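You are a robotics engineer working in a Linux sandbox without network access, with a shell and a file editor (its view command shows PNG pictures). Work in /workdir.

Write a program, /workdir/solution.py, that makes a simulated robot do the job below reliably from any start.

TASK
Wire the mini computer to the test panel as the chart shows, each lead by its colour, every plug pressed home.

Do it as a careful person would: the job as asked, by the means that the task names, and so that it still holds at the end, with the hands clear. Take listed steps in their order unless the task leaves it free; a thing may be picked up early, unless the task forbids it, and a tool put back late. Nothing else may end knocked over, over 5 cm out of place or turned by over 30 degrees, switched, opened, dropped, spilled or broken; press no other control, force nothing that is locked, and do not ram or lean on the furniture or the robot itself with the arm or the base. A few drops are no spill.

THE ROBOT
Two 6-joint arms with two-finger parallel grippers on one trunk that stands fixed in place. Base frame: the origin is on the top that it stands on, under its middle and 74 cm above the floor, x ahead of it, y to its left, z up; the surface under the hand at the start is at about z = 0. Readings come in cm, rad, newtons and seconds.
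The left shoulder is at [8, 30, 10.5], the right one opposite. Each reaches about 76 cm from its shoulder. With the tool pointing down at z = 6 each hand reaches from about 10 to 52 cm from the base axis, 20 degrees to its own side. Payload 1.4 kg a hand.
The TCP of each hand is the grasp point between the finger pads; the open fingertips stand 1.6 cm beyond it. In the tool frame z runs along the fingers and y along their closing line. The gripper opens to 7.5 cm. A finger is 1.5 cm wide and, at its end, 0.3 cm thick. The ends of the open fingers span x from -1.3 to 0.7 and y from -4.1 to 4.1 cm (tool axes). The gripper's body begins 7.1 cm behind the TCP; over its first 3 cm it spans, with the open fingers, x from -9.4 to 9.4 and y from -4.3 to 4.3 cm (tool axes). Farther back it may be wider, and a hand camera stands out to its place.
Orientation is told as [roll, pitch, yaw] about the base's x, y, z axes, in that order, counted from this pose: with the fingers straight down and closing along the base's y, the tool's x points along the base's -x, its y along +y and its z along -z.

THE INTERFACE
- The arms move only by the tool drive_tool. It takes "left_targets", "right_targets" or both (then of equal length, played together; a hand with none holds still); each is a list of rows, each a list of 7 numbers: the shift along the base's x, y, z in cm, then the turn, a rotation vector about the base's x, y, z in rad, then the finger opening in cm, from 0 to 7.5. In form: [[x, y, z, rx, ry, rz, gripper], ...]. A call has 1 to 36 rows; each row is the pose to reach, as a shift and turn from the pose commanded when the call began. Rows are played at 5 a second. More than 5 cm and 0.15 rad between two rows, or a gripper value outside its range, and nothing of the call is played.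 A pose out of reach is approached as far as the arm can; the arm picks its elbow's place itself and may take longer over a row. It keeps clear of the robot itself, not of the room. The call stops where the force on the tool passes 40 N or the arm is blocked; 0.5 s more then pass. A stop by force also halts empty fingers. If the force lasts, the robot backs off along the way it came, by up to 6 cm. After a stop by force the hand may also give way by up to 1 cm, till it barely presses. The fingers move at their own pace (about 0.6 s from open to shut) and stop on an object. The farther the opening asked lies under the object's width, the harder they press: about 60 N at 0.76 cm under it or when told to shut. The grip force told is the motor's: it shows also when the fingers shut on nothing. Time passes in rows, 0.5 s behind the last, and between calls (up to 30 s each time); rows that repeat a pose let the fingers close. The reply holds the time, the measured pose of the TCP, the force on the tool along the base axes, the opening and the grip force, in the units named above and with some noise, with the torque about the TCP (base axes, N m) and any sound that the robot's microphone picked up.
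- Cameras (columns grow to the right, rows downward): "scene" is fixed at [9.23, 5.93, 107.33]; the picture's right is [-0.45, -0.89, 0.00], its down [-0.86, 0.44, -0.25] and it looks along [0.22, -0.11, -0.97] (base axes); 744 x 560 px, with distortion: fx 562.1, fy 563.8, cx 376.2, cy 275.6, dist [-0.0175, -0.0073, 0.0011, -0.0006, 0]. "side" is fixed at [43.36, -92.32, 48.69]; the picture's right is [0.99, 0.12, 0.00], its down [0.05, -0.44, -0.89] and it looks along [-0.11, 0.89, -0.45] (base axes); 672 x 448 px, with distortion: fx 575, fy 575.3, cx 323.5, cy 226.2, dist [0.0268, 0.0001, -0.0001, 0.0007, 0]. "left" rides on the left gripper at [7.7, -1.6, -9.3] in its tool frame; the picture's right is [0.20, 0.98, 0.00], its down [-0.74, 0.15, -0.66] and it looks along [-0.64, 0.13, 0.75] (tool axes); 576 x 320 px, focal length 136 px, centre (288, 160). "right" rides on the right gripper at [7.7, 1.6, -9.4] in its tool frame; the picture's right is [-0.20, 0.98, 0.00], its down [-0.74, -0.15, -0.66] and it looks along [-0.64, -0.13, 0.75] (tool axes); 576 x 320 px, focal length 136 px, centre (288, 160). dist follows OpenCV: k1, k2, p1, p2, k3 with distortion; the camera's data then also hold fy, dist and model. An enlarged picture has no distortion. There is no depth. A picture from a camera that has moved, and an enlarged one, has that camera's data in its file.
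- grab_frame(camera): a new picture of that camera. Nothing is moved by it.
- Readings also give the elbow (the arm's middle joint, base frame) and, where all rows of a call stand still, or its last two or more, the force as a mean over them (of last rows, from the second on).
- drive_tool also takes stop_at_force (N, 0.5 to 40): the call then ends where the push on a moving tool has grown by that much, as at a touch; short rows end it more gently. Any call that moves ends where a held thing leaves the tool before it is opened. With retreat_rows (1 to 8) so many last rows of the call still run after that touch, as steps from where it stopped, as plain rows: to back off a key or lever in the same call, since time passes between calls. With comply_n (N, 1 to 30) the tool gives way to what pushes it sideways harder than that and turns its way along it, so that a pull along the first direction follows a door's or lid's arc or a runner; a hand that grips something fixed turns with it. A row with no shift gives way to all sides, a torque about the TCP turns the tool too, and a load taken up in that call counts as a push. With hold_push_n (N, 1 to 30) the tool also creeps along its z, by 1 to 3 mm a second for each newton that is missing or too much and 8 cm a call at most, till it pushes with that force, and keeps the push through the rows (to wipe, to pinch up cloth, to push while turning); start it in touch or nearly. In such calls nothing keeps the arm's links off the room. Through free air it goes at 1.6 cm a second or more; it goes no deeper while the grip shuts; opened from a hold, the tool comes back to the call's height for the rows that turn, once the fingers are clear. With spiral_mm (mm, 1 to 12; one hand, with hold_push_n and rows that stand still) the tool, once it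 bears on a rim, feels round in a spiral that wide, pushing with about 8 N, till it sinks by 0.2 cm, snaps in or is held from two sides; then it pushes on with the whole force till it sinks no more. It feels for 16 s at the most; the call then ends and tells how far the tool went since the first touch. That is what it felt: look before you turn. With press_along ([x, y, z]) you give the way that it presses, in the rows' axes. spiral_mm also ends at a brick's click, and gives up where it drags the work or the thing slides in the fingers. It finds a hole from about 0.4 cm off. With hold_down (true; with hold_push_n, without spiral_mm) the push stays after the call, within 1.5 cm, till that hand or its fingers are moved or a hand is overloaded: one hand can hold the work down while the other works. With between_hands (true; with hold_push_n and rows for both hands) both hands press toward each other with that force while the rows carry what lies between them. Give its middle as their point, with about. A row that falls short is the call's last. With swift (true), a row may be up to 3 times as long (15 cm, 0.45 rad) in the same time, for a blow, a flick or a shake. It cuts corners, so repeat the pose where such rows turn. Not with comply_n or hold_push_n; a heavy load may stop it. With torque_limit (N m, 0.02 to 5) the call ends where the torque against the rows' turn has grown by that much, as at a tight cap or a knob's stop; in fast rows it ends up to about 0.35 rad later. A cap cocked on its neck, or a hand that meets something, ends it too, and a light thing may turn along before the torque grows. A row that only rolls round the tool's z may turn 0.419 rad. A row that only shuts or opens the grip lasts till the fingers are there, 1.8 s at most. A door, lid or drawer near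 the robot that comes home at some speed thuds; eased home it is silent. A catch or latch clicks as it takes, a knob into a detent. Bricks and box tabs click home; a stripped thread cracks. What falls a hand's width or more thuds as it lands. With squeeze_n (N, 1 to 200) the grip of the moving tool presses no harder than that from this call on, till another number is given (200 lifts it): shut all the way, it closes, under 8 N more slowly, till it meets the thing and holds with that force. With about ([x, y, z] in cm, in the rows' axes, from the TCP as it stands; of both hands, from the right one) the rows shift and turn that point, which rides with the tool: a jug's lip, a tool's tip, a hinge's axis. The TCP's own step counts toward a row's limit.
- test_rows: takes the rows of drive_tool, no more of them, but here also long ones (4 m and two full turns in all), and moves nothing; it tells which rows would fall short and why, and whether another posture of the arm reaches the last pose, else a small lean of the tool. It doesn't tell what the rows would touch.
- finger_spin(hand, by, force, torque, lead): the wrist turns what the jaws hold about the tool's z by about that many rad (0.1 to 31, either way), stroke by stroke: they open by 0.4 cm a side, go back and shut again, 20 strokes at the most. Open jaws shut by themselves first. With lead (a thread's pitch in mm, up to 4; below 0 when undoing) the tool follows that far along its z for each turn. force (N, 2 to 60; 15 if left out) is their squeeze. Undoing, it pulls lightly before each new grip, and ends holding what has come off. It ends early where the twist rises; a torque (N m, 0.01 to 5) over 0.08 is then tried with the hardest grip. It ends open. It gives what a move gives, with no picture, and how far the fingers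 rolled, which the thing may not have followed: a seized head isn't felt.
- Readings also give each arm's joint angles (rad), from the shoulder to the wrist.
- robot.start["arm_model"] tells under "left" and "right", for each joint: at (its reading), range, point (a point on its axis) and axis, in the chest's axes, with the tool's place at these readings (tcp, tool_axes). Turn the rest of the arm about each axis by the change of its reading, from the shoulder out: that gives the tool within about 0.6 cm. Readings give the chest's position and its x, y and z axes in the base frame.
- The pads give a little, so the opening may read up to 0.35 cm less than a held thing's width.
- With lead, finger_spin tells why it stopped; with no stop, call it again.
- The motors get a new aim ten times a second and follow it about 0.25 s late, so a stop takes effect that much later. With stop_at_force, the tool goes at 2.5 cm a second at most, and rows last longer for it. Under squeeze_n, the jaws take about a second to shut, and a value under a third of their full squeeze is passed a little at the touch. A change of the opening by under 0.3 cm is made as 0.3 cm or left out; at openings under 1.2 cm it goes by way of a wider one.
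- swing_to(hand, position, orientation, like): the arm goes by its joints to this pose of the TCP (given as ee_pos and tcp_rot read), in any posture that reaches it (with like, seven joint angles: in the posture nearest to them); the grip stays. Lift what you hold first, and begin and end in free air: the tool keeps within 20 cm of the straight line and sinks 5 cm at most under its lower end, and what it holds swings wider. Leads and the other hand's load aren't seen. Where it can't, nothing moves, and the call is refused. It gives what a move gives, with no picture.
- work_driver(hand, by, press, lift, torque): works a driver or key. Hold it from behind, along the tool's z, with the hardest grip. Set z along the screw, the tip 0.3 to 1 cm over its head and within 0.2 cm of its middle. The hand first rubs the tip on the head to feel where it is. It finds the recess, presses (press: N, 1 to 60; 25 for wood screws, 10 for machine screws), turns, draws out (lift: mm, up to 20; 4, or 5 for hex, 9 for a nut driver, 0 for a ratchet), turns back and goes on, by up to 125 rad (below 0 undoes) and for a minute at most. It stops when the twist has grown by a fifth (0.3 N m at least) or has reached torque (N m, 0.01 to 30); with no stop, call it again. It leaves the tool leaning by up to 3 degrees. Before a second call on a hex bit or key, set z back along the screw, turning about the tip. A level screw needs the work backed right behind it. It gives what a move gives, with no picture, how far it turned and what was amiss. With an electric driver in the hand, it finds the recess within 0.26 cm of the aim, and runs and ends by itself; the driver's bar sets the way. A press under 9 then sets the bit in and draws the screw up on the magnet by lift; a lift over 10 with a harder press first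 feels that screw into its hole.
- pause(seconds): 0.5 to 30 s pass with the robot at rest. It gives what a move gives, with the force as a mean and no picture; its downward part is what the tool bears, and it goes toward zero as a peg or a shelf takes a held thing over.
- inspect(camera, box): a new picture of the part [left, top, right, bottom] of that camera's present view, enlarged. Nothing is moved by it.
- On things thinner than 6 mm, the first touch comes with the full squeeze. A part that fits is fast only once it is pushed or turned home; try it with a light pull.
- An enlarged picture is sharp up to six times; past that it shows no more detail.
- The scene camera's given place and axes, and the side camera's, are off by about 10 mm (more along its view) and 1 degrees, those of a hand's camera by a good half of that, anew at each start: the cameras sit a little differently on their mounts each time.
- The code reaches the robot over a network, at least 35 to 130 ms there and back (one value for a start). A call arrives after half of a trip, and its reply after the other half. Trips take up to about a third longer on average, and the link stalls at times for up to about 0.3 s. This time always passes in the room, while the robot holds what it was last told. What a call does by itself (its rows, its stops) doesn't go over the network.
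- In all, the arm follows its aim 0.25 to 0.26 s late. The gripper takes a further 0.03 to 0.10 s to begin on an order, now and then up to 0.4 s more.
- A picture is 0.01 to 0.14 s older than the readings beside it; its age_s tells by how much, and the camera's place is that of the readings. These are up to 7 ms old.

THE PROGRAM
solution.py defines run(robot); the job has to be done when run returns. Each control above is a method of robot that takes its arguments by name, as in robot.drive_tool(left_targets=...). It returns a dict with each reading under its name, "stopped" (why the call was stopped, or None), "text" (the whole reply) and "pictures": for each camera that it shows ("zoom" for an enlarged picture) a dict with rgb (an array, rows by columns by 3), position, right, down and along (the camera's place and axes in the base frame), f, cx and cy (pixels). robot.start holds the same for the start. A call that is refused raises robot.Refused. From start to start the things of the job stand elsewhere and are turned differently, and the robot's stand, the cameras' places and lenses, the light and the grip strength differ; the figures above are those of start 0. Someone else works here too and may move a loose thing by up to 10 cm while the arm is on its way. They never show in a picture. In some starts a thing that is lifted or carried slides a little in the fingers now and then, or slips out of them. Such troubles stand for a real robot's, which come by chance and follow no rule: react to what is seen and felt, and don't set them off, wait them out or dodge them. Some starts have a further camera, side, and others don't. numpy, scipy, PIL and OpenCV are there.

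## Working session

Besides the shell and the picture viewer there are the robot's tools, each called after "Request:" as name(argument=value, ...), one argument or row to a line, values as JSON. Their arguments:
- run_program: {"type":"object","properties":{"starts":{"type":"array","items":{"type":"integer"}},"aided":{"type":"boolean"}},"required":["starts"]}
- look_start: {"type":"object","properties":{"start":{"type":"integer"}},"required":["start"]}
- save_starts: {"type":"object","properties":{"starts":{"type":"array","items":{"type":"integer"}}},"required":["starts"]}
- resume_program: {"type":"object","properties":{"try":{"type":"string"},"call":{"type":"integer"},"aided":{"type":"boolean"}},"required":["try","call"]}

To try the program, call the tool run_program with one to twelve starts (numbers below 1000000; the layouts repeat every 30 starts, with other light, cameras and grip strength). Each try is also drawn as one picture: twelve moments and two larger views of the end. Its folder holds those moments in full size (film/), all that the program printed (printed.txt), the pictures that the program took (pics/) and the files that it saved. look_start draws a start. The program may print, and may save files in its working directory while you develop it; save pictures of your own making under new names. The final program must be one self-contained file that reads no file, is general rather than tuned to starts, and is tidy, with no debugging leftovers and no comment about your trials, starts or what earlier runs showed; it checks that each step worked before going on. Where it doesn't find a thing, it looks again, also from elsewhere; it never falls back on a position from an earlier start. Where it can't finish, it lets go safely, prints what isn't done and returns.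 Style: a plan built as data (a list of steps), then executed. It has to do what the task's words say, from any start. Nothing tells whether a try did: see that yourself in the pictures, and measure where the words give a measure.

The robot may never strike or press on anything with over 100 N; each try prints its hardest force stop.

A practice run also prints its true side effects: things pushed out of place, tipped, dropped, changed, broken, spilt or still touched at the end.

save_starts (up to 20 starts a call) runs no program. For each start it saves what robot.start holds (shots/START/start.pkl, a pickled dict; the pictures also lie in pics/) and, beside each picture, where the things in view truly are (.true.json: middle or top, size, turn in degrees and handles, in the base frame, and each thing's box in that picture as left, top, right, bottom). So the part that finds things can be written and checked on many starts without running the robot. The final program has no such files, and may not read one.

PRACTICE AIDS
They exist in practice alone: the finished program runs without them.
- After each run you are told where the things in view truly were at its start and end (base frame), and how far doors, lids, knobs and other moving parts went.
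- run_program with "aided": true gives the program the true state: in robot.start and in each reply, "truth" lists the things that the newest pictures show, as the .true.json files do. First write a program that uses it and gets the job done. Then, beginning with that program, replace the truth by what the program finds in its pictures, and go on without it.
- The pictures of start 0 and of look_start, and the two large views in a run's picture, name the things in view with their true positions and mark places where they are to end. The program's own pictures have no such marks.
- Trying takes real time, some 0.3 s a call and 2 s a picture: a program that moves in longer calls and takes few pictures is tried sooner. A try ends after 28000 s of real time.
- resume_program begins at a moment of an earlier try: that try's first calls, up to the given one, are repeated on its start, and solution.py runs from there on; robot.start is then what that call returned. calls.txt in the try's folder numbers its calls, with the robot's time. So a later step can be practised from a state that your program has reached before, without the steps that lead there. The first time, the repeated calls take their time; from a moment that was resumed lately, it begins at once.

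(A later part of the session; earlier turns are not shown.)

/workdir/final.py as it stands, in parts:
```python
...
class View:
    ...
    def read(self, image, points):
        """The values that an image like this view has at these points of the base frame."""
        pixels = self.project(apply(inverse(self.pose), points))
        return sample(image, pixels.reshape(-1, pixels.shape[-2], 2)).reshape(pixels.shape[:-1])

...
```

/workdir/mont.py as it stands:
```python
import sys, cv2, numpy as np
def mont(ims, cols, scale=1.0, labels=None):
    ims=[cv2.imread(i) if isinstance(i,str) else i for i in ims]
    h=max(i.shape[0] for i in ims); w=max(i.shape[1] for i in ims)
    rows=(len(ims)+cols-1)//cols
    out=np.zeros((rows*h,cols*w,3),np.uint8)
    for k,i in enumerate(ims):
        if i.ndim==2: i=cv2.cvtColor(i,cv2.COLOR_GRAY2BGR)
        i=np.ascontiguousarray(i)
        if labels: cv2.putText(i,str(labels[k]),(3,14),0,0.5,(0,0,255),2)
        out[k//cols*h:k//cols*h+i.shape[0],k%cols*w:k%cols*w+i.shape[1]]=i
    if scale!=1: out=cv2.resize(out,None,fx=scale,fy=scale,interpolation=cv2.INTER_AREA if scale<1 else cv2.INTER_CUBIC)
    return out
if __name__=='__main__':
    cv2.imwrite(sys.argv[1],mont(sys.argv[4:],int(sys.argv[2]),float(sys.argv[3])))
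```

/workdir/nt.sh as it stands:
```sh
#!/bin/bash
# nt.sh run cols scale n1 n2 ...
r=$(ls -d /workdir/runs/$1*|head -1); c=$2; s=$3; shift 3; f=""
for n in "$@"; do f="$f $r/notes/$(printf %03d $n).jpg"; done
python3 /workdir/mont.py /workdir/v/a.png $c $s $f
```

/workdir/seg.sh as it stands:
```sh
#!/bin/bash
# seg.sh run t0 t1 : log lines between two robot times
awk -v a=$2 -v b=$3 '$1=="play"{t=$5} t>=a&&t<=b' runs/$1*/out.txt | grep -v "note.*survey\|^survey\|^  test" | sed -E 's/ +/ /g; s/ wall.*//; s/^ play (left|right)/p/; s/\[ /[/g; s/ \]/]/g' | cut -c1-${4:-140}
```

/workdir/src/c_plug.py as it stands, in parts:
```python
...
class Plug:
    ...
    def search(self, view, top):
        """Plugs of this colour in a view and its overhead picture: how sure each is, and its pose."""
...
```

Request:
run_program(
  starts=[62,42,92,102,103,104,105,106],
)

```text
start 62: the program ran to its end; ended at 1126 s after 700 calls; force stops 1, the hardest at 40 N; side effects: none; picture: runs/046_start62/film.png
truly, at the start (base frame, cm): black test lead middle [23.0, 2.0, 0.3]; black lead plug middle [20.8, 34.2, 0.6], turned 4.0 degrees; black lead plug middle [25.3, -30.3, 0.6], turned -176.0 degrees; green test lead middle [35.0, -6.4, 0.3]; green lead plug middle [35.4, 25.1, 0.6], turned 12.0 degrees; green lead plug middle [31.6, -38.0, 0.6], turned 175.0 degrees; red test lead middle [16.3, -9.9, 0.2]; red lead plug middle [15.8, 22.6, 0.5], turned 1.0 degrees; red lead plug middle [16.9, -42.3, 0.5], turned -179.0 degrees; white test lead middle [32.1, -11.8, 0.4]; white lead plug middle [30.2, 20.6, 0.5], turned 5.0 degrees; white lead plug middle [35.5, -44.0, 0.5], turned -174.0 degrees; yellow test lead middle [34.8, 1.5, 0.3];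 yellow lead plug middle [31.7, 33.6, 0.6], turned 3.0 degrees; yellow lead plug middle [35.4, -30.7, 0.6], turned 178.0 degrees; wiring chart middle [61.3, -12.8, 17.9], turned -91.0 degrees
truly, at the end (base frame, cm): black test lead middle [26.7, -0.8, 1.9]; black lead plug middle [38.9, 23.0, 4.5], turned -89.0 degrees; black lead plug middle [38.9, -20.0, 4.6], turned -90.0 degrees; green test lead middle [27.3, -4.1, 1.4]; green lead plug middle [38.9, 19.0, 4.5], turned -90.0 degrees; green lead plug middle [38.9, -24.0, 4.6], turned -89.0 degrees; red test lead middle [27.1, -9.3, 2.0]; red lead plug middle [39.0, 15.0, 4.5], turned -90.0 degrees; red lead plug middle [39.0, -32.0, 4.6], turned -91.0 degrees; white test lead middle [26.3, -7.1, 1.6]; white lead plug middle [38.9, 10.9, 4.6], turned -88.0 degrees; white lead plug middle [39.0, -28.0, 4.6], turned -90.0 degrees; yellow test lead middle [26.9, -13.6, 1.8]; yellow lead plug middle [39.0, 7.0, 4.6], turned -90.0 degrees; yellow lead plug middle [39.1, -36.0, 4.6], turned -90.0 degrees; thumb nut middle [25.2, -52.3, 1.6], turned 180.0 degrees
The right hand was to plug the yellow lead into TEST NET, but: the lead is not where it was
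The right hand was to plug the yellow lead into TEST NET, but: the plug is not to be seen
The right hand was to plug the yellow lead into TEST NET, but: the plug is not to be seen
The right hand was to plug the yellow lead into TEST NET, but: the plug is not to be seen
The left hand was to plug the white lead into USB B, but: the fingers do not get down beside the lead
All ten plugs are home.

start 42: the program ran to its end; ended at 827 s after 503 calls; force stops 2, the hardest at 40 N; side effects: none; picture: runs/046_start42/film.png
truly, at the start (base frame, cm): black test lead middle [36.5, 6.2, 0.3]; black lead plug middle [42.9, 37.8, 0.6], turned -12.0 degrees; black lead plug middle [30.7, -25.3, 0.6], turned -180.0 degrees; green test lead middle [34.3, 2.1, 0.4]; green lead plug middle [32.9, 34.3, 0.6], turned 2.0 degrees; green lead plug middle [36.2, -29.8, 0.6], turned 171.0 degrees; red test lead middle [14.3, -12.9, 0.2]; red lead plug middle [12.4, 19.5, 0.5], turned 3.0 degrees; red lead plug middle [16.1, -45.3, 0.5], turned -177.0 degrees; white test lead middle [32.3, -10.1, 0.2]; white lead plug middle [29.7, 22.2, 0.5], turned 6.0 degrees; white lead plug middle [35.6, -42.3, 0.5], turned -173.0 degrees; yellow test lead middle [25.3, -2.6, 0.3]; yellow lead plug middle [28.3, 29.7, 0.6], turned -5.0 degrees; yellow lead plug middle [22.2, -35.0, 0.6], turned 175.0 degrees; wiring chart middle [61.2, -12.6, 17.9], turned -90.0 degrees
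truly, at the end (base frame, cm): black test lead middle [33.8, 0.3, 1.8]; black lead plug middle [38.9, 23.0, 4.6], turned -28.0 degrees; black lead plug middle [38.9, -20.0, 4.6], turned -90.0 degrees; green test lead middle [27.3, -1.8, 1.5]; green lead plug middle [38.9, 19.0, 4.5], turned -90.0 degrees; green lead plug middle [38.9, -24.0, 4.5], turned -90.0 degrees; red test lead middle [27.3, -8.9, 2.0]; red lead plug middle [39.0, 15.0, 4.6], turned -90.0 degrees; red lead plug middle [39.0, -32.0, 4.6], turned -91.0 degrees; white test lead middle [26.0, -9.5, 1.5]; white lead plug middle [39.0, 11.0, 4.6], turned -90.0 degrees; white lead plug middle [39.0, -28.0, 4.6], turned -90.0 degrees; yellow test lead middle [26.2, -14.2, 1.6]; yellow lead plug middle [39.1, 7.0, 4.6], turned -90.0 degrees; yellow lead plug middle [39.0, -36.0, 4.6], turned -90.0 degrees; thumb nut middle [25.2, -52.3, 1.6], turned 180.0 degrees
The right hand was to plug the black lead into SUPPLY, but: the plug sits askew in the fingers
All ten plugs are home.

start 92: the program ran to its end; ended at 2063 s after 1453 calls; force stops 3, the hardest at 40 N; side effects: none; picture: runs/046_start92/film.png
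truly, at the start (base frame, cm): black test lead middle [23.0, 2.0, 0.3]; black lead plug middle [20.8, 34.2, 0.6], turned 4.0 degrees; black lead plug middle [25.3, -30.3, 0.6], turned -176.0 degrees; green test lead middle [35.0, -6.4, 0.3]; green lead plug middle [35.4, 25.1, 0.6], turned 12.0 degrees; green lead plug middle [31.6, -38.0, 0.6], turned 175.0 degrees; red test lead middle [16.3, -9.9, 0.2]; red lead plug middle [15.8, 22.6, 0.5], turned 1.0 degrees; red lead plug middle [16.9, -42.3, 0.5], turned -179.0 degrees; white test lead middle [32.1, -11.8, 0.4]; white lead plug middle [30.2, 20.6, 0.5], turned 5.0 degrees; white lead plug middle [35.5, -44.0, 0.5], turned -174.0 degrees; yellow test lead middle [34.8, 1.5, 0.3]; yellow lead plug middle [31.7, 33.6, 0.6], turned 3.0 degrees; yellow lead plug middle [35.4, -30.7, 0.6], turned 178.0 degrees; wiring chart middle [61.3, -12.8, 17.9], turned -91.0 degrees
truly, at the end (base frame, cm): black test lead middle [30.1, -1.7, 2.0]; black lead plug middle [30.4, -19.6, 0.7], turned 134.0 degrees; green test lead middle [27.2, -1.0, 1.4]; green lead plug middle [38.9, 19.0, 4.6], turned -90.0 degrees; green lead plug middle [38.9, -24.0, 4.5], turned -90.0 degrees; red test lead middle [27.7, -9.2, 1.6]; red lead plug middle [39.0, 15.0, 4.6], turned -90.0 degrees; red lead plug middle [39.0, -31.9, 4.6], turned -93.0 degrees; white test lead middle [32.7, -9.1, 1.8]; white lead plug middle [39.0, 11.0, 4.6], turned -90.0 degrees; white lead plug middle [39.0, -28.0, 4.6], turned -89.0 degrees; yellow test lead middle [28.4, -13.9, 1.5]; yellow lead plug middle [39.1, 7.0, 4.6], turned -90.0 degrees; yellow lead plug middle [39.0, -36.0, 4.6], turned 89.0 degrees; thumb nut middle [25.2, -52.3, 1.6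], turned 180.0 degrees; spacer middle [20.8, -52.3, 1.7], turned -90.0 degrees
angs over the plug
The right hand was to plug the black lead into SUPPLY, but: the lead is out of reach
The right hand was to plug the black lead into SUPPLY, but: the plug is not to be seen
The right hand was to plug the black lead into SUPPLY, but: the plug is not to be seen
The right hand was to plug the black lead into SUPPLY, but: the plug is not to be seen
The right hand was to plug the black lead into SUPPLY, but: the lead is out of reach
The right hand was to plug the black lead into SUPPLY, but: the plug is not to be seen
The right hand was to plug the black lead into SUPPLY, but: the plug is not to be seen
The right hand was to plug the black lead into SUPPLY, but: the plug is not to be seen
The right hand was to plug the black lead into SUPPLY, but: the plug is not to be seen
The right hand was to plug the black lead into SUPPLY, but: the plug is not to be seen
The right hand was to plug the black lead into SUPPLY, but: the plug is not to be seen
The right hand was to plug the black lead into SUPPLY, but: the plug is not to be seen
The right hand was to plug the black lead into SUPPLY, but: the plug is not to be seen
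The right hand was to plug the black lead into SUPPLY, but: the plug is not to be seen
The right hand was to plug the black lead into SUPPLY, but: the plug is not to be seen
The right hand was to plug the black lead into SUPPLY, but: the lead is not where it was
The right hand was to plug the black lead into SUPPLY, but: the plug is not to be seen
The right hand was to plug the black lead into SUPPLY, but: the plug is not to be seen
The right hand was to plug the black lead into SUPPLY, but: the plug is not to be seen
The right hand was to plug the black lead into SUPPLY, but: the plug is not to be seen
The right hand was to plug the black lead into SUPPLY, but: the plug is not to be seen
The right hand was to plug the black lead into SUPPLY, but: the plug is not to be seen
The right hand was to plug the black lead into SUPPLY, but: the plug is not to be seen
The right hand was to plug the black lead into SUPPLY, but: the plug is not to be seen
The right hand was to plug the black lead into SUPPLY, but: the plug is not to be seen
The right hand was to plug the black lead into SUPPLY, but: the plug is not to be seen
The right hand was to plug the black lead into SUPPLY, but: the plug is not to be seen
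The right hand was to plug the black lead into SUPPLY, but: the plug is not to be seen
Not done: the black lead is not home in SUPPLY

start 102: the program ran to its end; ended at 1200 s after 717 calls; force stops 2, the hardest at 40 N; side effects: none; picture: runs/046_start102/film.png
truly, at the start (base frame, cm): black test lead middle [36.5, 6.2, 0.3]; black lead plug middle [42.9, 37.8, 0.6], turned -12.0 degrees; black lead plug middle [30.7, -25.3, 0.6], turned -180.0 degrees; green test lead middle [34.3, 2.1, 0.4]; green lead plug middle [32.9, 34.3, 0.6], turned 2.0 degrees; green lead plug middle [36.2, -29.8, 0.6], turned 171.0 degrees; red test lead middle [14.3, -12.9, 0.2]; red lead plug middle [12.4, 19.5, 0.5], turned 3.0 degrees; red lead plug middle [16.1, -45.3, 0.5], turned -177.0 degrees; white test lead middle [32.3, -10.1, 0.2]; white lead plug middle [29.7, 22.2, 0.5], turned 6.0 degrees; white lead plug middle [35.6, -42.3, 0.5], turned -173.0 degrees; yellow test lead middle [25.3, -2.6, 0.3]; yellow lead plug middle [28.3, 29.7, 0.6], turned -5.0 degrees; yellow lead plug middle [22.2, -35.0, 0.6], turned 175.0 degrees; wiring chart middle [61.2, -12.6, 17.9], turned -90.0 degrees
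truly, at the end (base frame, cm): black test lead middle [26.0, 1.6, 1.7]; black lead plug middle [38.9, 23.0, 4.5], turned -90.0 degrees; black lead plug middle [38.9, -20.0, 4.6], turned -90.0 degrees; green test lead middle [26.8, -2.3, 1.3]; green lead plug middle [38.9, 19.0, 4.5], turned -90.0 degrees; green lead plug middle [38.9, -24.0, 4.5], turned -90.0 degrees; red test lead middle [27.1, -8.8, 2.3]; red lead plug middle [39.0, 14.9, 4.7], turned -89.0 degrees; red lead plug middle [39.0, -32.0, 4.6], turned -91.0 degrees; white test lead middle [26.1, -6.9, 1.9]; white lead plug middle [39.0, 11.1, 4.6], turned -91.0 degrees; white lead plug middle [39.0, -28.0, 4.6], turned -90.0 degrees; yellow test lead middle [26.9, -12.8, 2.1]; yellow lead plug middle [39.0, 7.0, 4.6], turned -89.0 degrees; yellow lead plug middle [39.1, -36.0, 4.6], turned -90.0 degrees; thumb nut middle [25.2, -52.3, 1.6], turned 180.0 degrees
The left hand was to plug the yellow lead into LAN, but: stopped in row 1 (left hand): the force on the tool passed its limit at 40 N (the readings are from after the stop); the commanded pose is now the measured one
The left hand was to plug the yellow lead into LAN, but: the plug does not go in
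The left hand was to plug the yellow lead into LAN, but: the fingers did not close on the lead alone
The left hand was to plug the black lead into POWER, but: the lead is out of reach there
The left hand was to plug the black lead into POWER, but: stopped in row 12 (left hand): the arm was blocked (hand on something outside); the commanded pose is now the measured one
All ten plugs are home.

start 103: the program ran to its end; ended at 817 s after 487 calls; force stops 2, the hardest at 40 N; side effects: none; picture: runs/046_start103/film.png
truly, at the start (base frame, cm): black test lead middle [23.6, 2.3, 0.3]; black lead plug middle [23.4, 34.6, 0.6], turned 1.0 degrees; black lead plug middle [23.9, -30.1, 0.6], turned -180.0 degrees; green test lead middle [35.3, 1.8, 0.3]; green lead plug middle [34.7, 34.2, 0.6], turned 1.0 degrees; green lead plug middle [36.0, -30.5, 0.6], turned -179.0 degrees; red test lead middle [18.5, -0.2, 0.2]; red lead plug middle [20.2, 32.1, 0.5], turned -7.0 degrees; red lead plug middle [16.7, -32.6, 0.5], turned 177.0 degrees; white test lead middle [37.9, -7.7, 0.2]; white lead plug middle [38.5, 24.8, 0.5], turned -1.0 degrees; white lead plug middle [37.5, -40.1, 0.5], turned 179.0 degrees; yellow test lead middle [21.3, -8.9, 0.3]; yellow lead plug middle [22.9, 23.5, 0.7], turned -14.0 degrees; yellow lead plug middle [21.8, -41.4, 0.6], turned -179.0 degrees; thumb nut middle [25.2, -52.3, 1.6], turned 180.0 degrees
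truly, at the end (base frame, cm): black test lead middle [28.5, 3.4, 2.0]; black lead plug middle [38.9, 23.0, 4.5], turned 164.0 degrees; black lead plug middle [38.9, -20.0, 4.5], turned -90.0 degrees; green test lead middle [28.2, -1.1, 1.5]; green lead plug middle [38.9, 18.9, 4.5], turned -90.0 degrees; green lead plug middle [38.9, -24.0, 4.6], turned -90.0 degrees; red test lead middle [27.2, -8.7, 1.8]; red lead plug middle [39.0, 15.0, 4.5], turned -90.0 degrees; red lead plug middle [39.0, -32.0, 4.6], turned -91.0 degrees; white test lead middle [25.8, -6.6, 1.3]; white lead plug middle [39.0, 11.0, 4.5], turned -91.0 degrees; white lead plug middle [39.0, -28.0, 4.6], turned -90.0 degrees; yellow test lead middle [26.5, -13.6, 1.5]; yellow lead plug middle [39.1, 7.0, 4.6], turned -90.0 degrees; yellow lead plug middle [39.0, -36.0, 4.6], turned -90.0 degrees; thumb nut middle [25.2, -52.3, 1.6], turned 180.0 degrees
The right hand was to make room at the green plug, but: the fingers did not close on the lead alone
The right hand was to make room at the green plug, but: the fingers did not close on the lead alone
The left hand was to plug the yellow lead into LAN, but: another cord hangs over the plug
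All ten plugs are home.

start 104: the program ran to its end; ended at 1166 s after 715 calls; force stops 0; side effects: none; picture: runs/046_start104/film.png
truly, at the start (base frame, cm): black test lead middle [22.8, -7.4, 0.3]; black lead plug middle [26.2, 24.8, 0.6], turned -7.0 degrees; black lead plug middle [18.9, -39.5, 0.6], turned 174.0 degrees; green test lead middle [35.7, 3.3, 0.3]; green lead plug middle [36.4, 34.7, 0.6], turned -16.0 degrees; green lead plug middle [35.8, -28.6, 0.6], turned -179.0 degrees; red test lead middle [11.9, -14.1, 0.2]; red lead plug middle [11.5, 18.4, 0.5], turned 1.0 degrees; red lead plug middle [12.4, -46.5, 0.5], turned -179.0 degrees; white test lead middle [34.0, -9.6, 0.3]; white lead plug middle [38.2, 22.5, 0.5], turned -2.0 degrees; white lead plug middle [29.0, -41.7, 0.5], turned 172.0 degrees; yellow test lead middle [23.5, -7.8, 0.3]; yellow lead plug middle [22.9, 22.1, 0.6], turned -26.0 degrees; yellow lead plug middle [24.3, -38.5, 0.6], turned 173.0 degrees; spacer middle [20.8, -52.3, 1.7], turned -90.0 degrees
truly, at the end (base frame, cm): black test lead middle [26.6, 1.4, 1.7]; black lead plug middle [38.9, 23.0, 4.5], turned -90.0 degrees; black lead plug middle [38.9, -20.0, 4.6], turned -90.0 degrees; green test lead middle [26.1, -2.4, 1.6]; green lead plug middle [38.9, 19.0, 4.5], turned -90.0 degrees; green lead plug middle [38.9, -24.0, 4.5], turned -90.0 degrees; red test lead middle [27.2, -8.8, 2.2]; red lead plug middle [39.0, 14.9, 4.6], turned -89.0 degrees; red lead plug middle [39.0, -32.0, 4.6], turned -91.0 degrees; white test lead middle [26.1, -7.0, 1.5]; white lead plug middle [39.0, 11.0, 4.6], turned -90.0 degrees; white lead plug middle [39.0, -28.0, 4.6],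 turned -90.0 degrees; yellow test lead middle [27.3, -13.4, 1.9]; yellow lead plug middle [39.0, 7.0, 4.5], turned -90.0 degrees; yellow lead plug middle [39.1, -36.0, 4.6], turned -90.0 degrees; thumb nut middle [25.2, -52.3, 1.6], turned 180.0 degrees
The left hand was to make room at the green plug, but: stopped in row 6 (left hand): the held thing left the tool; the commanded pose is now the measured one
The left hand was to plug the black lead into POWER, but: the plug sits askew in the fingers
The left hand was to plug the black lead into POWER, but: the lead is not where it was
The left hand was to plug the black lead into POWER, but: the lead is not where it was
The left hand was to plug the black lead into POWER, but: the lead is not where it was
The left hand was to plug the black lead into POWER, but: the lead is not where it was
All ten plugs are home.

start 105: the program ran to its end; ended at 705 s after 432 calls; force stops 0; side effects: none; picture: runs/046_start105/film.png
truly, at the start (base frame, cm): black test lead middle [21.9, -2.7, 0.3]; black lead plug middle [26.7, 28.9, 0.6], turned -9.0 degrees; black lead plug middle [17.7, -34.0, 0.6], turned -173.0 degrees; green test lead middle [34.3, -1.7, 0.3]; green lead plug middle [30.6, 30.4, 0.6], turned 6.0 degrees; green lead plug middle [38.0, -33.9, 0.6], turned -173.0 degrees; red test lead middle [15.0, -11.2, 0.2]; red lead plug middle [13.1, 21.2, 0.5], turned 3.0 degrees; red lead plug middle [16.8, -43.6, 0.5], turned -177.0 degrees; white test lead middle [34.2, -10.6, 0.3]; white lead plug middle [37.3, 21.1, 0.5], turned 7.0 degrees; white lead plug middle [31.0, -42.2, 0.5], turned -178.0 degrees; yellow test lead middle [21.7, -12.9, 0.3]; yellow lead plug middle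 [23.0, 19.4, 0.6], turned -2.0 degrees; yellow lead plug middle [20.2, -45.3, 0.6], turned 177.0 degrees; thumb nut middle [25.2, -52.3, 1.6], turned 180.0 degrees
truly, at the end (base frame, cm): black test lead middle [26.4, 1.2, 1.7]; black lead plug middle [38.9, 23.0, 4.6], turned -90.0 degrees; black lead plug middle [38.9, -20.0, 4.6], turned -90.0 degrees; green test lead middle [26.5, -2.5, 2.0]; green lead plug middle [38.9, 19.0, 4.5], turned -90.0 degrees; green lead plug middle [38.9, -23.9, 4.6], turned -91.0 degrees; red test lead middle [26.8, -9.0, 2.3]; red lead plug middle [39.0, 15.0, 4.6], turned -90.0 degrees; red lead plug middle [39.0, -32.0, 4.6], turned -91.0 degrees; white test lead middle [26.2, -8.1, 1.5]; white lead plug middle [39.0, 11.0, 4.6], turned -90.0 degrees; white lead plug middle [39.0, -28.0, 4.6], turned -89.0 degrees; yellow test lead middle [26.2, -14.4, 1.9]; yellow lead plug middle [39.1, 7.0, 4.6], turned -90.0 degrees; yellow lead plug middle [39.0, -36.0, 4.6], turned -90.0 degrees; thumb nut middle [25.2, -52.3, 1.6], turned 180.0 degrees
All ten plugs are home.

start 106: the program ran to its end; ended at 674 s after 412 calls; force stops 1, the hardest at 40 N; side effects: none; picture: runs/046_start106/film.png
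truly, at the start (base frame, cm): black test lead middle [15.4, -12.4, 0.3]; black lead plug middle [13.0, 19.7, 0.6], turned 5.0 degrees; black lead plug middle [18.6, -44.6, 0.6], turned -175.0 degrees; green test lead middle [33.6, -0.4, 0.3]; green lead plug middle [31.0, 31.6, 0.6], turned 4.0 degrees; green lead plug middle [38.0, -32.4, 0.6], turned -174.0 degrees; red test lead middle [17.7, 1.5, 0.3]; red lead plug middle [20.5, 32.9, 0.5], turned -8.0 degrees; red lead plug middle [12.8, -28.4, 0.5], turned -166.0 degrees; white test lead middle [33.8, -14.4, 0.2]; white lead plug middle [36.8, 17.7, 0.5], turned 0.0 degrees; white lead plug middle [31.3, -46.7, 0.5], turned 176.0 degrees; yellow test lead middle [25.5, -8.1, 0.3]; yellow lead plug middle [23.8, 24.3, 0.6], turned 3.0 degrees; yellow lead plug middle [27.2, -40.6, 0.6], turned -177.0 degrees; spacer middle [20.8, -52.3, 1.7], turned -90.0 degrees
truly, at the end (base frame, cm): black test lead middle [26.5, 0.8, 1.7]; black lead plug middle [38.9, 23.0, 4.5], turned -90.0 degrees; black lead plug middle [38.9, -20.0, 4.5], turned -90.0 degrees; green test lead middle [27.3, -1.3, 1.5]; green lead plug middle [38.9, 19.0, 4.5], turned -90.0 degrees; green lead plug middle [38.9, -24.0, 4.6], turned -90.0 degrees; red test lead middle [27.1, -8.4, 2.1]; red lead plug middle [39.0, 14.9, 4.5], turned -89.0 degrees; red lead plug middle [39.0, -32.0, 4.6], turned -91.0 degrees; white test lead middle [26.7, -7.1, 1.5]; white lead plug middle [39.0, 11.0, 4.5], turned -90.0 degrees; white lead plug middle [39.0, -28.0, 4.6], turned -90.0 degrees; yellow test lead middle [27.0, -13.1, 1.6]; yellow lead plug middle [39.0, 7.0, 4.5], turned -90.0 degrees; yellow lead plug middle [39.0, -36.0, 4.5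], turned -91.0 degrees; thumb nut middle [25.2, -52.3, 1.6], turned 180.0 degrees
All ten plugs are home.
```

```bash
cd /workdir; python3 sm.py 046_start92 | cut -c1-520 | head -32
```

```text
S2 
35 R yellow(room): 0.82(36.0 -31.2)-90 | SHIFT i1 r2.7 n4 | grip -0.37 n6 | bed(27 -11)-49 c-0.1 | S2 0.65(25.3 -14.4)-51 
64 R white: 0.84(36.1 -44.6)-83 | grip -0.12 n11 | DONE | S2 
109 R black: 0.67(26.0 -30.9)-90 | grip -0.06 n18 | DONE | S8 
178 R green: 0.81(31.7 -36.5)-96 | grip -0.05 n31 | DONE | S8 
236 R yellow: 0.50(25.4 -14.3)-45 | HIGH 1.198 | HIGH 0.558 | grip 0.03 n47 | !! something holds the hand up n47 | bed(31 -35)-20 c-3.2 
276 R yellow: 0.50(25.4 -14.3)-45 | S1 0.76(31.8 -34.7)-8 | !! another cord hangs over the plug n50 | S2 0.68(31.8 -35.4)-8 
290 R yellow: 0.68(31.8 -35.4)-8 | SHIFT i2 r1.5 n53 | grip -0.26 n55 | bed(24 -40)-92 c-1.5 | S1 0.65(30.6 -36.7)-15 | grip -0.11 n60 | !! the plug sits askew in the fingers n61 | bed(29 -41)-49 c-1.1 
342 R yellow: 0.65(30.6 -36.7)-15 | S1 0.78(30.0 -39.3)-36 | grip -1.45 n65 | !! the fingers did not close on the lead alone n65 | S2 0.67(30.7 -39.0)-36 
369 R red: 0.86(17.1 -42.9)-90 | SHIFT i0 r2.7 n68 | grip -0.1 n70 | bed(24 -42)-92 c-2.7 | S1 0.81(25.6 -41.6)-83 | STOP row 6 (right hand): the force on the tool passed its limit  | grip -0.13 n73 | DONE | S2 
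444 R yellow: 0.67(30.8 -39.8)-30 | SHIFT i15 r1.8 n79 | grip -0.32 n81 | bed(28 -43)-20 c0.4 | S5 0.71(32.3 -29.8)38 | grip -0.09 n88 | felt -0.493 | felt -0.231 | DONE | check black 0.167 0.016 5.5 | check red 0.725 0.093 4.32 | check white 0.0 0.0 0.0 | check black 0.0 0.0 0.0 | check white 0.0 0.0 0.0 | check black 0.0 0.0 0.0 | check white 0.0 0.0 0.0 | check black 0.438 0.003 -3.251 | check red 0.714 0.167 2.288 | check white 0.0 0.0 0.0 | S2 
586 R white: 0.72(38.6 -27.9)105 | SHIFT i31 r1.2 n126 | grip -0.37 n128 | bed(23 -11)-20 c16.1 | S2 0.81(38.2 -27.3)0 | SHIFT i2 r1.5 n132 | !! the lead is out of reach there n133 
630 R white: 0.81(38.2 -27.3)0 | S2 0.80(38.2 -27.3)0 | SHIFT i10 r2.0 n137 | grip -0.32 n139 | bed(28 -41)-20 c2.2 | S1 0.58(27.2 -23.4)105 | !! the lead is not where it was n144 | S3 0.59(26.9 -22.7)96 
689 R white: 0.59(26.9 -22.7)96 | SHIFT i1 r2.8 n148 | HIGH 0.52 | grip -0.29 n150 | bed(24 -25)-63 c3.6 | S2 0.74(23.0 -25.9)-53 | !! another cord hangs over the plug n156 
736 R white: 0.74(23.0 -25.9)-53 | S2 0.68(23.0 -25.9)-51 | SHIFT i7 r2.0 n159 | grip -0.33 n161 | bed(27 -43)-49 c3.7 | S1 0.75(27.1 -37.7)-53 | grip -0.12 n166 | DONE | check black 0.227 -0.002 3.718 | check yellow 0.0 0.0 0.0 | check black 0.0 0.0 0.0 | check yellow 0.0 0.0 0.0 | check black 0.0 0.0 0.0 | check yellow 0.0 0.0 0.0 | S8 
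847 R black: 0.38(35.0 -35.8)-165 | !! the lead is out of reach n196 
847 R black: 0.38(35.0 -35.8)-165 | S8 | !! the plug is not to be seen n204 | S8 
888 R black: | S8 | !! the plug is not to be seen n220 
908 R black: | S8 | !! the plug is not to be seen n228 | S8 
948 R yellow: 0.81(22.2 -34.0)89 | grip -0.11 n238 | DONE | S8 
1009 R black: 0.40(34.3 -34.6)-150 | !! the lead is out of reach n255 
1009 R black: 0.40(34.3 -34.6)-150 | S8 | !! the plug is not to be seen n263 | S8 
1043 R black: | S8 | !! the plug is not to be seen n279 
1060 R black: | S8 | !! the plug is not to be seen n287 | S8 
1094 R black: | S8 | !! the plug is not to be seen n303 
1111 R black: | S8 | !! the plug is not to be seen n311 | S2 0.59(19.9 7.0)98 
1138 L green(room): 0.72(35.5 25.4)105 | SHIFT i0 r2.4 n319 | grip -0.05 n321 | bed(30 21)49 c-2.7 | S2 0.79(30.7 24.8)98 
1168 L yellow(room): 0.57(35.0 10.0)89 | SHIFT i4 r1.7 n324 | grip -0.36 n326 | bed(26 21)63 c-1.4 | S2 0.72(24.1 19.6)96 
1199 L green(room): 0.74(30.6 25.0)98 | SHIFT i0 r2.3 n329 | grip -0.05 n331 | bed(26 32)77 c-2.7 | S2 0.83(25.7 31.8)75 
1228 L white: 0.85(27.0 12.8)150 | SHIFT i2 r1.7 n334 | grip -0.34 n336 | bed(33 19)63 c-1.8 | S1 0.82(33.8 18.9)66 | grip -0.13 n340 | DONE | S2 
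1303 L yellow: 0.76(23.7 19.1)98 | SHIFT i0 r2.1 n346 | STOP row 6 (left hand): the force on the tool passed its limit a | grip -0.11 n349 | bed(34 22)77 c-2.2 | S1 0.78(33.5 20.7)89 | grip -0.11 n352 | DONE | S2 
1381 L green: 0.80(25.6 31.8)81 | grip -0.05 n359 | DONE | S3 
```

```bash
cd /workdir; ./nt.sh 046_start92 3 0.85 1 7 8 43 44 47 48 50 77
```

```text
(no output)
```

View /workdir/v/a.png

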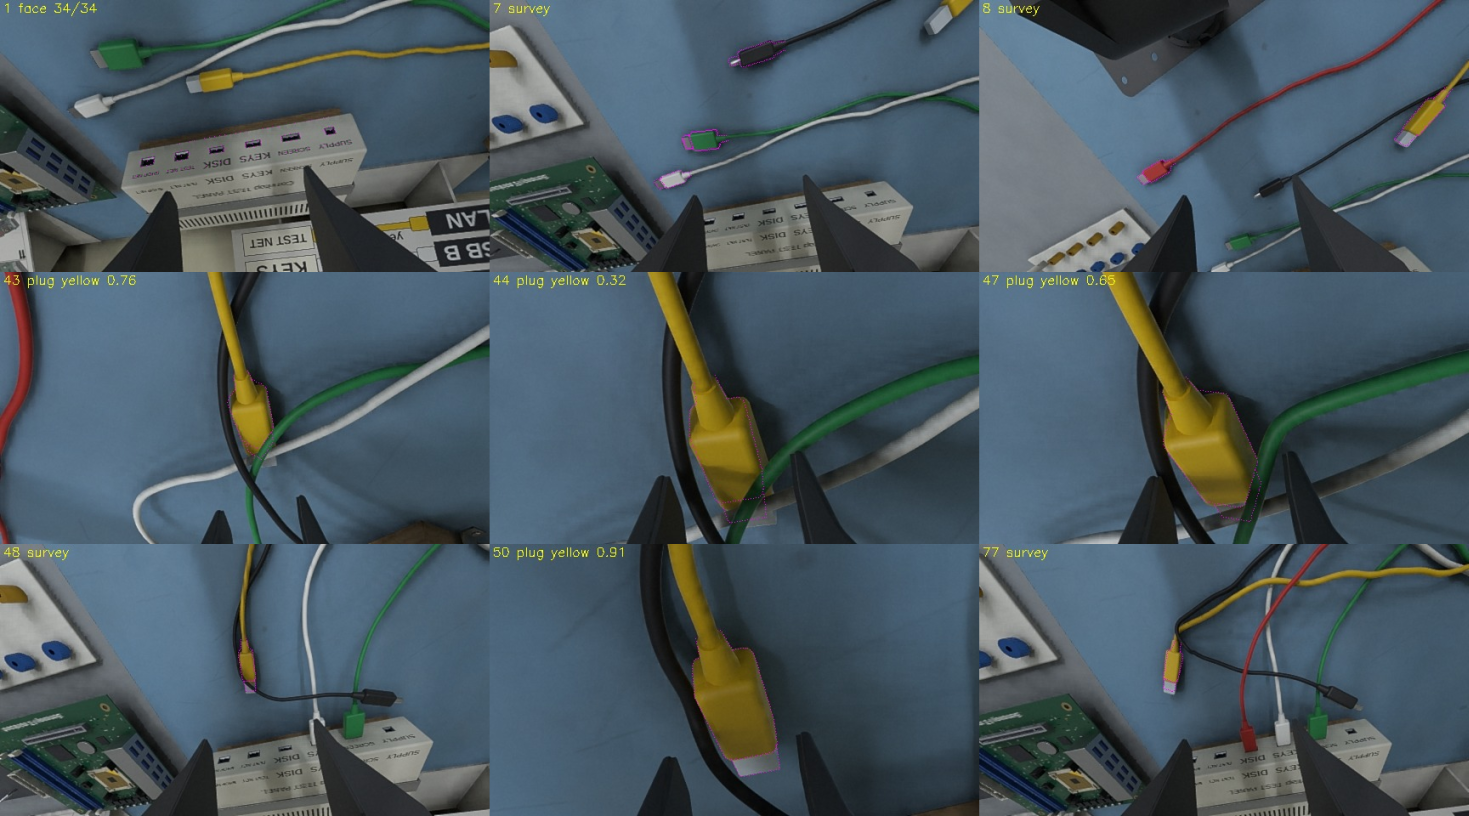

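```bash
cd /workdir; ./nt.sh 046_start92 3 0.85 256 258 259 262 263 257; python3 - <<'E'
import glob,re,collections,numpy as np
d=collections.defaultdict(list)
for run in sorted(glob.glob('/workdir/runs/029*')+glob.glob('/workdir/runs/03[07]*')+glob.glob('/workdir/runs/046*')):
    L=open(run+'/out.txt').read().split('\n'); col=None; last=None; k=collections.Counter()
    for i,l in enumerate(L):
        if l.startswith('STEP'): m=re.search(r'(black|green|red|white|yellow)',l); col=m and m[1]
        if l.startswith('lying'): last='b'
        if l.startswith('cord'): last='c'
        if l.startswith('grip') and last=='b':
            k[col]+=1
            if k[col]<10: d[col].append(float(l.split()[1]))
for c in d: print(c,sorted(collections.Counter(np.round(np.array(d[c])/.02).astype(int).tolist()).items()))
E
```

```text
white [(-7, 4), (-6, 65), (-5, 5), (-4, 8), (-3, 1), (-2, 9)]
green [(-4, 21), (-3, 17), (-2, 42), (-1, 1), (0, 2), (2, 1)]
black [(-4, 11), (-3, 29), (-2, 59), (2, 1)]
yellow [(-72, 1), (-16, 1), (-15, 18), (-8, 1), (-6, 56), (-5, 14), (-4, 9), (-2, 2), (0, 2), (2, 1), (14, 2)]
red [(-36, 1), (-35, 2), (-34, 4), (-7, 3), (-6, 58), (-5, 17), (-4, 18), (-3, 4), (-2, 2), (8, 1)]
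```

View /workdir/v/a.png

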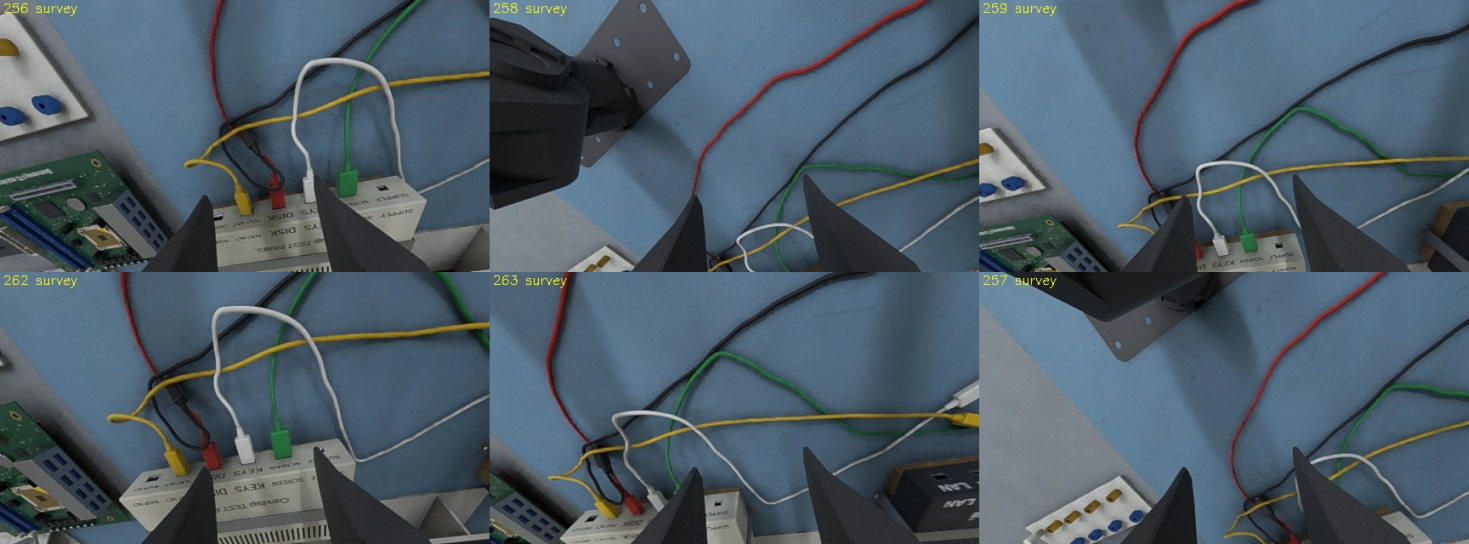

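```bash
cd /workdir; python3 sm.py 046_start92 1380 | cut -c1-260 | head -12; echo ----; python3 sm.py 046_start62 | cut -c1-330; echo ---; python3 sm.py 046_start102 330| cut -c1-400
```

```text
S2 
1381 L green: 0.80(25.6 31.8)81 | grip -0.05 n359 | DONE | S3 
1432 L black: 0.59(19.1 8.1)98 | SHIFT i1 r1.6 n366 | HIGH 0.32 | grip -0.36 n368 | bed(23 23)63 c2.6 | S4 0.62(23.4 22.4)59 | grip -0.06 n374 | DONE | S3 
1512 L red: 0.84(16.4 8.5)89 | SHIFT i0 r2.4 n381 | STOP row 6 (left hand): the force on the tool passed its limit a | HIGH 0.33 | grip -0.09 n383 | bed(23 23)63 c-1.2 | S2 0.82(23.0 22.0)75 | grip -0.13 n387 | DONE | S8 
1610 R black: | S8 | !! the plug is not to be seen n417 
1626 R black: | S8 | !! the plug is not to be seen n425 | S8 
1660 R black: | S8 | !! the plug is not to be seen n441 
1677 R black: | S8 | !! the plug is not to be seen n449 | S8 
1710 R black: | S8 | !! the plug is not to be seen n465 
1727 R black: | S8 0.36(32.4 -19.0)53 | !! the lead is not where it was n474 | S8 
1769 R black: | S8 | !! the plug is not to be seen n495 
1785 R black: | S8 | !! the plug is not to be seen n503 | S8 
----
S2 
34 R yellow(room): 0.81(36.0 -31.1)-90 | SHIFT i1 r2.6 n4 | grip -0.34 n6 | bed(27 -11)-49 c-0.7 | S2 0.72(25.6 -16.5)-53 
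66 R white: 0.87(36.0 -44.6)-83 | grip -0.14 n11 | DONE | S2 
112 R black: 0.65(25.9 -30.9)-90 | grip -0.06 n18 | DONE | S2 
166 R green: 0.77(32.1 -38.2)-96 | grip -0.07 n26 | DONE | S8 
224 R yellow: 0.42(26.5 -19.2)-66 | !! the lead is not where it was n39 
230 R yellow: 0.42(26.5 -19.2)-66 | S8 | !! the plug is not to be seen n47 | S8 
266 R red: 0.85(17.4 -41.5)-90 | SHIFT i0 r3.0 n56 | STOP row 6 (right hand): the force on the tool passed its limit  | grip -0.09 n58 | bed(24 -40)-92 c-2.8 | S1 0.78(24.9 -39.6)-81 | grip -0.12 n61 | DONE | S8 
351 R yellow: | S8 | !! the plug is not to be seen n80 
367 R yellow: | S8 | !! the plug is not to be seen n88 | S8 0.37(26.5 -19.2)-66 
399 R yellow: 0.37(26.5 -19.2)-66 | SHIFT i4 r2.0 n97 | HIGH 0.39 | grip -0.23 n99 | bed(26 -36)-77 c3.1 | S2 0.61(26.7 -33.4)-96 | grip 0.29 n104 | ONSIDE | bed(33 -39)-34 c-0.3 | S2 0.80(31.4 -39.5)-30 | grip 0.29 n108 | ONSIDE | bed(30 -42)-92 c0.9 | S2 0.75(30.7 -42.7)-81 | grip -0.3 n113 | ONSIDE | bed(33 -43)-63 c0.7 | S2 
596 R black(reseat): | RESEAT black True | S2 0.64(21.5 18.8)96 
637 L yellow(room): 0.79(32.1 16.5)83 | SHIFT i2 r1.7 n140 | grip -0.26 n142 | bed(24 13)49 c-2.0 | S2 0.75(24.7 13.3)45 
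668 L white: 0.72(23.9 15.0)59 | HIGH 0.9 | HIGH 0.855 | HIGH 0.905 | !! the fingers do not get down beside the lead n148 
695 L white: 0.72(23.9 15.0)59 | S2 0.62(23.8 15.0)59 | SHIFT i3 r0.9 n151 | HIGH 0.5 | grip -0.34 n153 | bed(27 25)63 c-2.7 | S1 0.79(26.0 24.6)66 | grip -0.12 n156 | DONE | S2 
781 L green(room): 0.80(35.3 18.9)83 | SHIFT i1 r6.1 n163 | grip -0.43 n165 | bed(32 24)77 c-2.8 | S2 0.82(31.1 25.0)81 
814 L yellow: 0.78(26.5 17.0)75 | grip -0.11 n169 | DONE | S2 
859 L green: 0.81(31.1 24.9)81 | grip -0.07 n176 | DONE | S2 
903 L black: 0.65(21.4 19.1)96 | SHIFT i0 r2.1 n182 | grip -0.06 n184 | bed(26 23)63 c-2.8 | S1 0.61(26.9 21.9)59 | grip -0.06 n187 | felt -0.393 | DONE | S2 
989 L red: 0.83(15.5 20.4)96 | SHIFT i0 r2.2 n194 | grip -0.12 n196 | bed(23 23)63 c-1.7 | S2 0.86(23.3 21.1)75 | grip -0.12 n200 | DONE 
1059 L green(reseat): | RESEAT green True 
1088 L red(reseat): 0.86(23.3 21.1)75 | RESEAT red True
---
S2 0.76(27.5 19.1)81 
339 L white(room): 0.85(30.2 21.2)96 | SHIFT i1 r2.0 n59 | grip -0.34 n61 | bed(25 26)77 c-2.5 | S5 0.86(24.8 27.4)81 
380 L black(room): 0.61(42.8 34.2)75 | SHIFT i0 r2.1 n67 | grip -0.05 n69 | bed(28 34)92 c-1.1 | S2 0.71(28.1 33.8)89 
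410 L black: 0.71(28.1 33.8)89 | grip -0.05 n73 | DONE | S2 
463 L white: 0.85(24.5 26.9)83 | STOP row 6 (left hand): the force on the tool passed its limit a | grip -0.12 n81 | DONE | S2 
511 L yellow: 0.63(27.5 18.9)75 | HIGH 0.364 | grip -0.12 n88 | STOP row 1 (left hand): the force on the tool passed its limit a | !! stopped in row 1 (left hand): the force on the tool  n89 | bed(26 13)20 c-1.6 
536 L yellow: 0.63(27.5 18.9)75 | S1 0.67(27.8 13.7)23 | grip -0.03 n92 | felt -1.025 | felt 0.226 | !! the plug does not go in n109 | S7 0.68(41.0 3.7)0 
699 L yellow: 0.68(41.0 3.7)0 | SHIFT i3 r2.5 n117 | HIGH 0.46 | grip -0.54 n119 | !! the fingers did not close on the lead alone n119 
734 L yellow: 0.68(41.0 3.7)0 | S7 0.68(41.0 4.4)-8 | SHIFT i9 r2.0 n127 | grip -0.37 n129 | bed(20 15)20 c1.0 | S2 0.66(19.0 13.9)38 | grip -0.09 n133 | DONE | S2 
836 L red: 0.67(12.9 19.1)89 | SHIFT i0 r2.1 n139 | grip -0.06 n142 | bed(21 19)49 c-1.6 | S2 0.83(22.5 19.1)59 | grip -0.12 n146 | DONE | S2 
915 L green: 0.80(33.1 32.0)96 | grip -0.07 n153 | DONE | check black 0.0 0.0 0.0 | check black 0.0 0.0 0.0 | check black 0.0 0.0 0.0 | check black 0.0 0.0 0.0 
969 L green(reseat): 0.80(33.1 32.0)96 | RESEAT green True | S2 
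1002 L black: 0.66(38.1 21.3)29 | SHIFT i11 r1.5 n188 | HIGH 0.53 | grip -0.28 n190 | bed(33 23)34 c-3.0 | S3 0.72(33.0 17.3)23 | !! the lead is out of reach there n194 
1034 L black: 0.72(33.0 17.3)23 | S3 0.61(33.3 17.4)23 | SHIFT i12 r2.2 n198 | HIGH 0.31 | grip -0.28 n200 | bed(32 29)20 c-2.3 | S2 0.58(31.6 15.3)-23 | grip -0.05 n204 | STOP row 12 (left hand): the arm was blocked (hand on something  | !! stopped in row 12 (left hand): the arm was blocked ( n207 | bed(31 24)77 c-2.4 | S2 0.68(31.5 25.2)29 
1114 L black: 0.68(31.5 25.2)29 | HIGH 0.335 | grip -0.05 n212 | DONE | check yellow 0.974 -0.061 -4.964 
1166 R yellow(reseat): | RESEAT yellow True
```

```bash
cd /workdir; ./nt.sh 046_start102 3 0.85 86 87 88 89 90 92; cp v/a.png v/b.png; ./nt.sh 046_start92 3 0.85 410 413 416; ./seg.sh 046_start102 505 536 150 | tail -22
```

```text
grasp [0. -0.46 -0.15] 0.874 1.449
p 13 t 519.5 at [26.31 17.34 3.62] err [-0. 0.07 -0.05 0.76 0.39 0.1] F [0.5, -0.7, 0.0] gap 2.93
 note 88 plug yellow 0.75 keep 80
roll -0.132
lying 0.834 [26.57 18.64 -0.12] [-0. 0.14 78.34]
p 13 t 523.0 at [26.35 17.72 1.95] err [0.1 0.09 0.56 0.82 -0.18 -0.17] F [0.0, -0.3, 5.3] gap 2.93
HIGH 0.364
p 4 t 524.6 at [26.35 17.81 2.01] err [0.1 0.18 0.62 1.01 -0.14 -0.23] F [-0.8, -0.5, 5.9] gap 1.33
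grip -0.12 [-0.29 -0.08 -0.33]
p 5 t 526.2 at [26.28 17.7 6.89] err [0.08 0.06 -0.5 0.85 0.58 0.01] F [0.5, -0.8, -1.5] gap 1.33
p 12 t 529.4 at [26.55 7.27 8.74] err [0.03 0.98 -0.14 2.71 -1.17 1.03] F [-4.1, 4.6, -3.2] gap 1.33 pop
 note 89 plug yellow 0.54 keep 81
held 0.542 [0.23 -0.03 -0.11 0.18 2.23 -0.27]
corner -0.043 -1.028
p 5 t 530.2 at [26.51 6.98 8.92] err [-7.12 0.67 2.4 1.37 21.91 -0.36] F [0.1, 0.6, 0.6] gap 1.33
STOP stopped in row 1 (left hand): the force on the tool passed its limit at 40 N (the readings are from after the stop); the commanded pose is now th
SETBACK stopped in row 1 (left hand): the force on the tool passed its limit at 40 N (the readings are from after the stop); the commanded pose is now
p 3 t 531.5 at [26.51 6.98 8.92] err [0. 0. -0. -0. -0. -0.] F [-0.2, -0.3, 0.7] gap 1.33
bed [26.45 13.47 0.6] 20.054 -1.561
p 8 t 533.9 at [25.11 12.93 3.] err [-0.14 -0.15 0.39 -0.49 0.6 -0.39] F [0.6, -0.9, 0.8] gap 1.33
laid 1.33
p 4 t 535.5 at [25.24 12.85 3.02] err [-0.01 -0.23 0.41 -0.77 0.19 -0.34] F [0.6, 0.3, 1.4] gap 2.61
```

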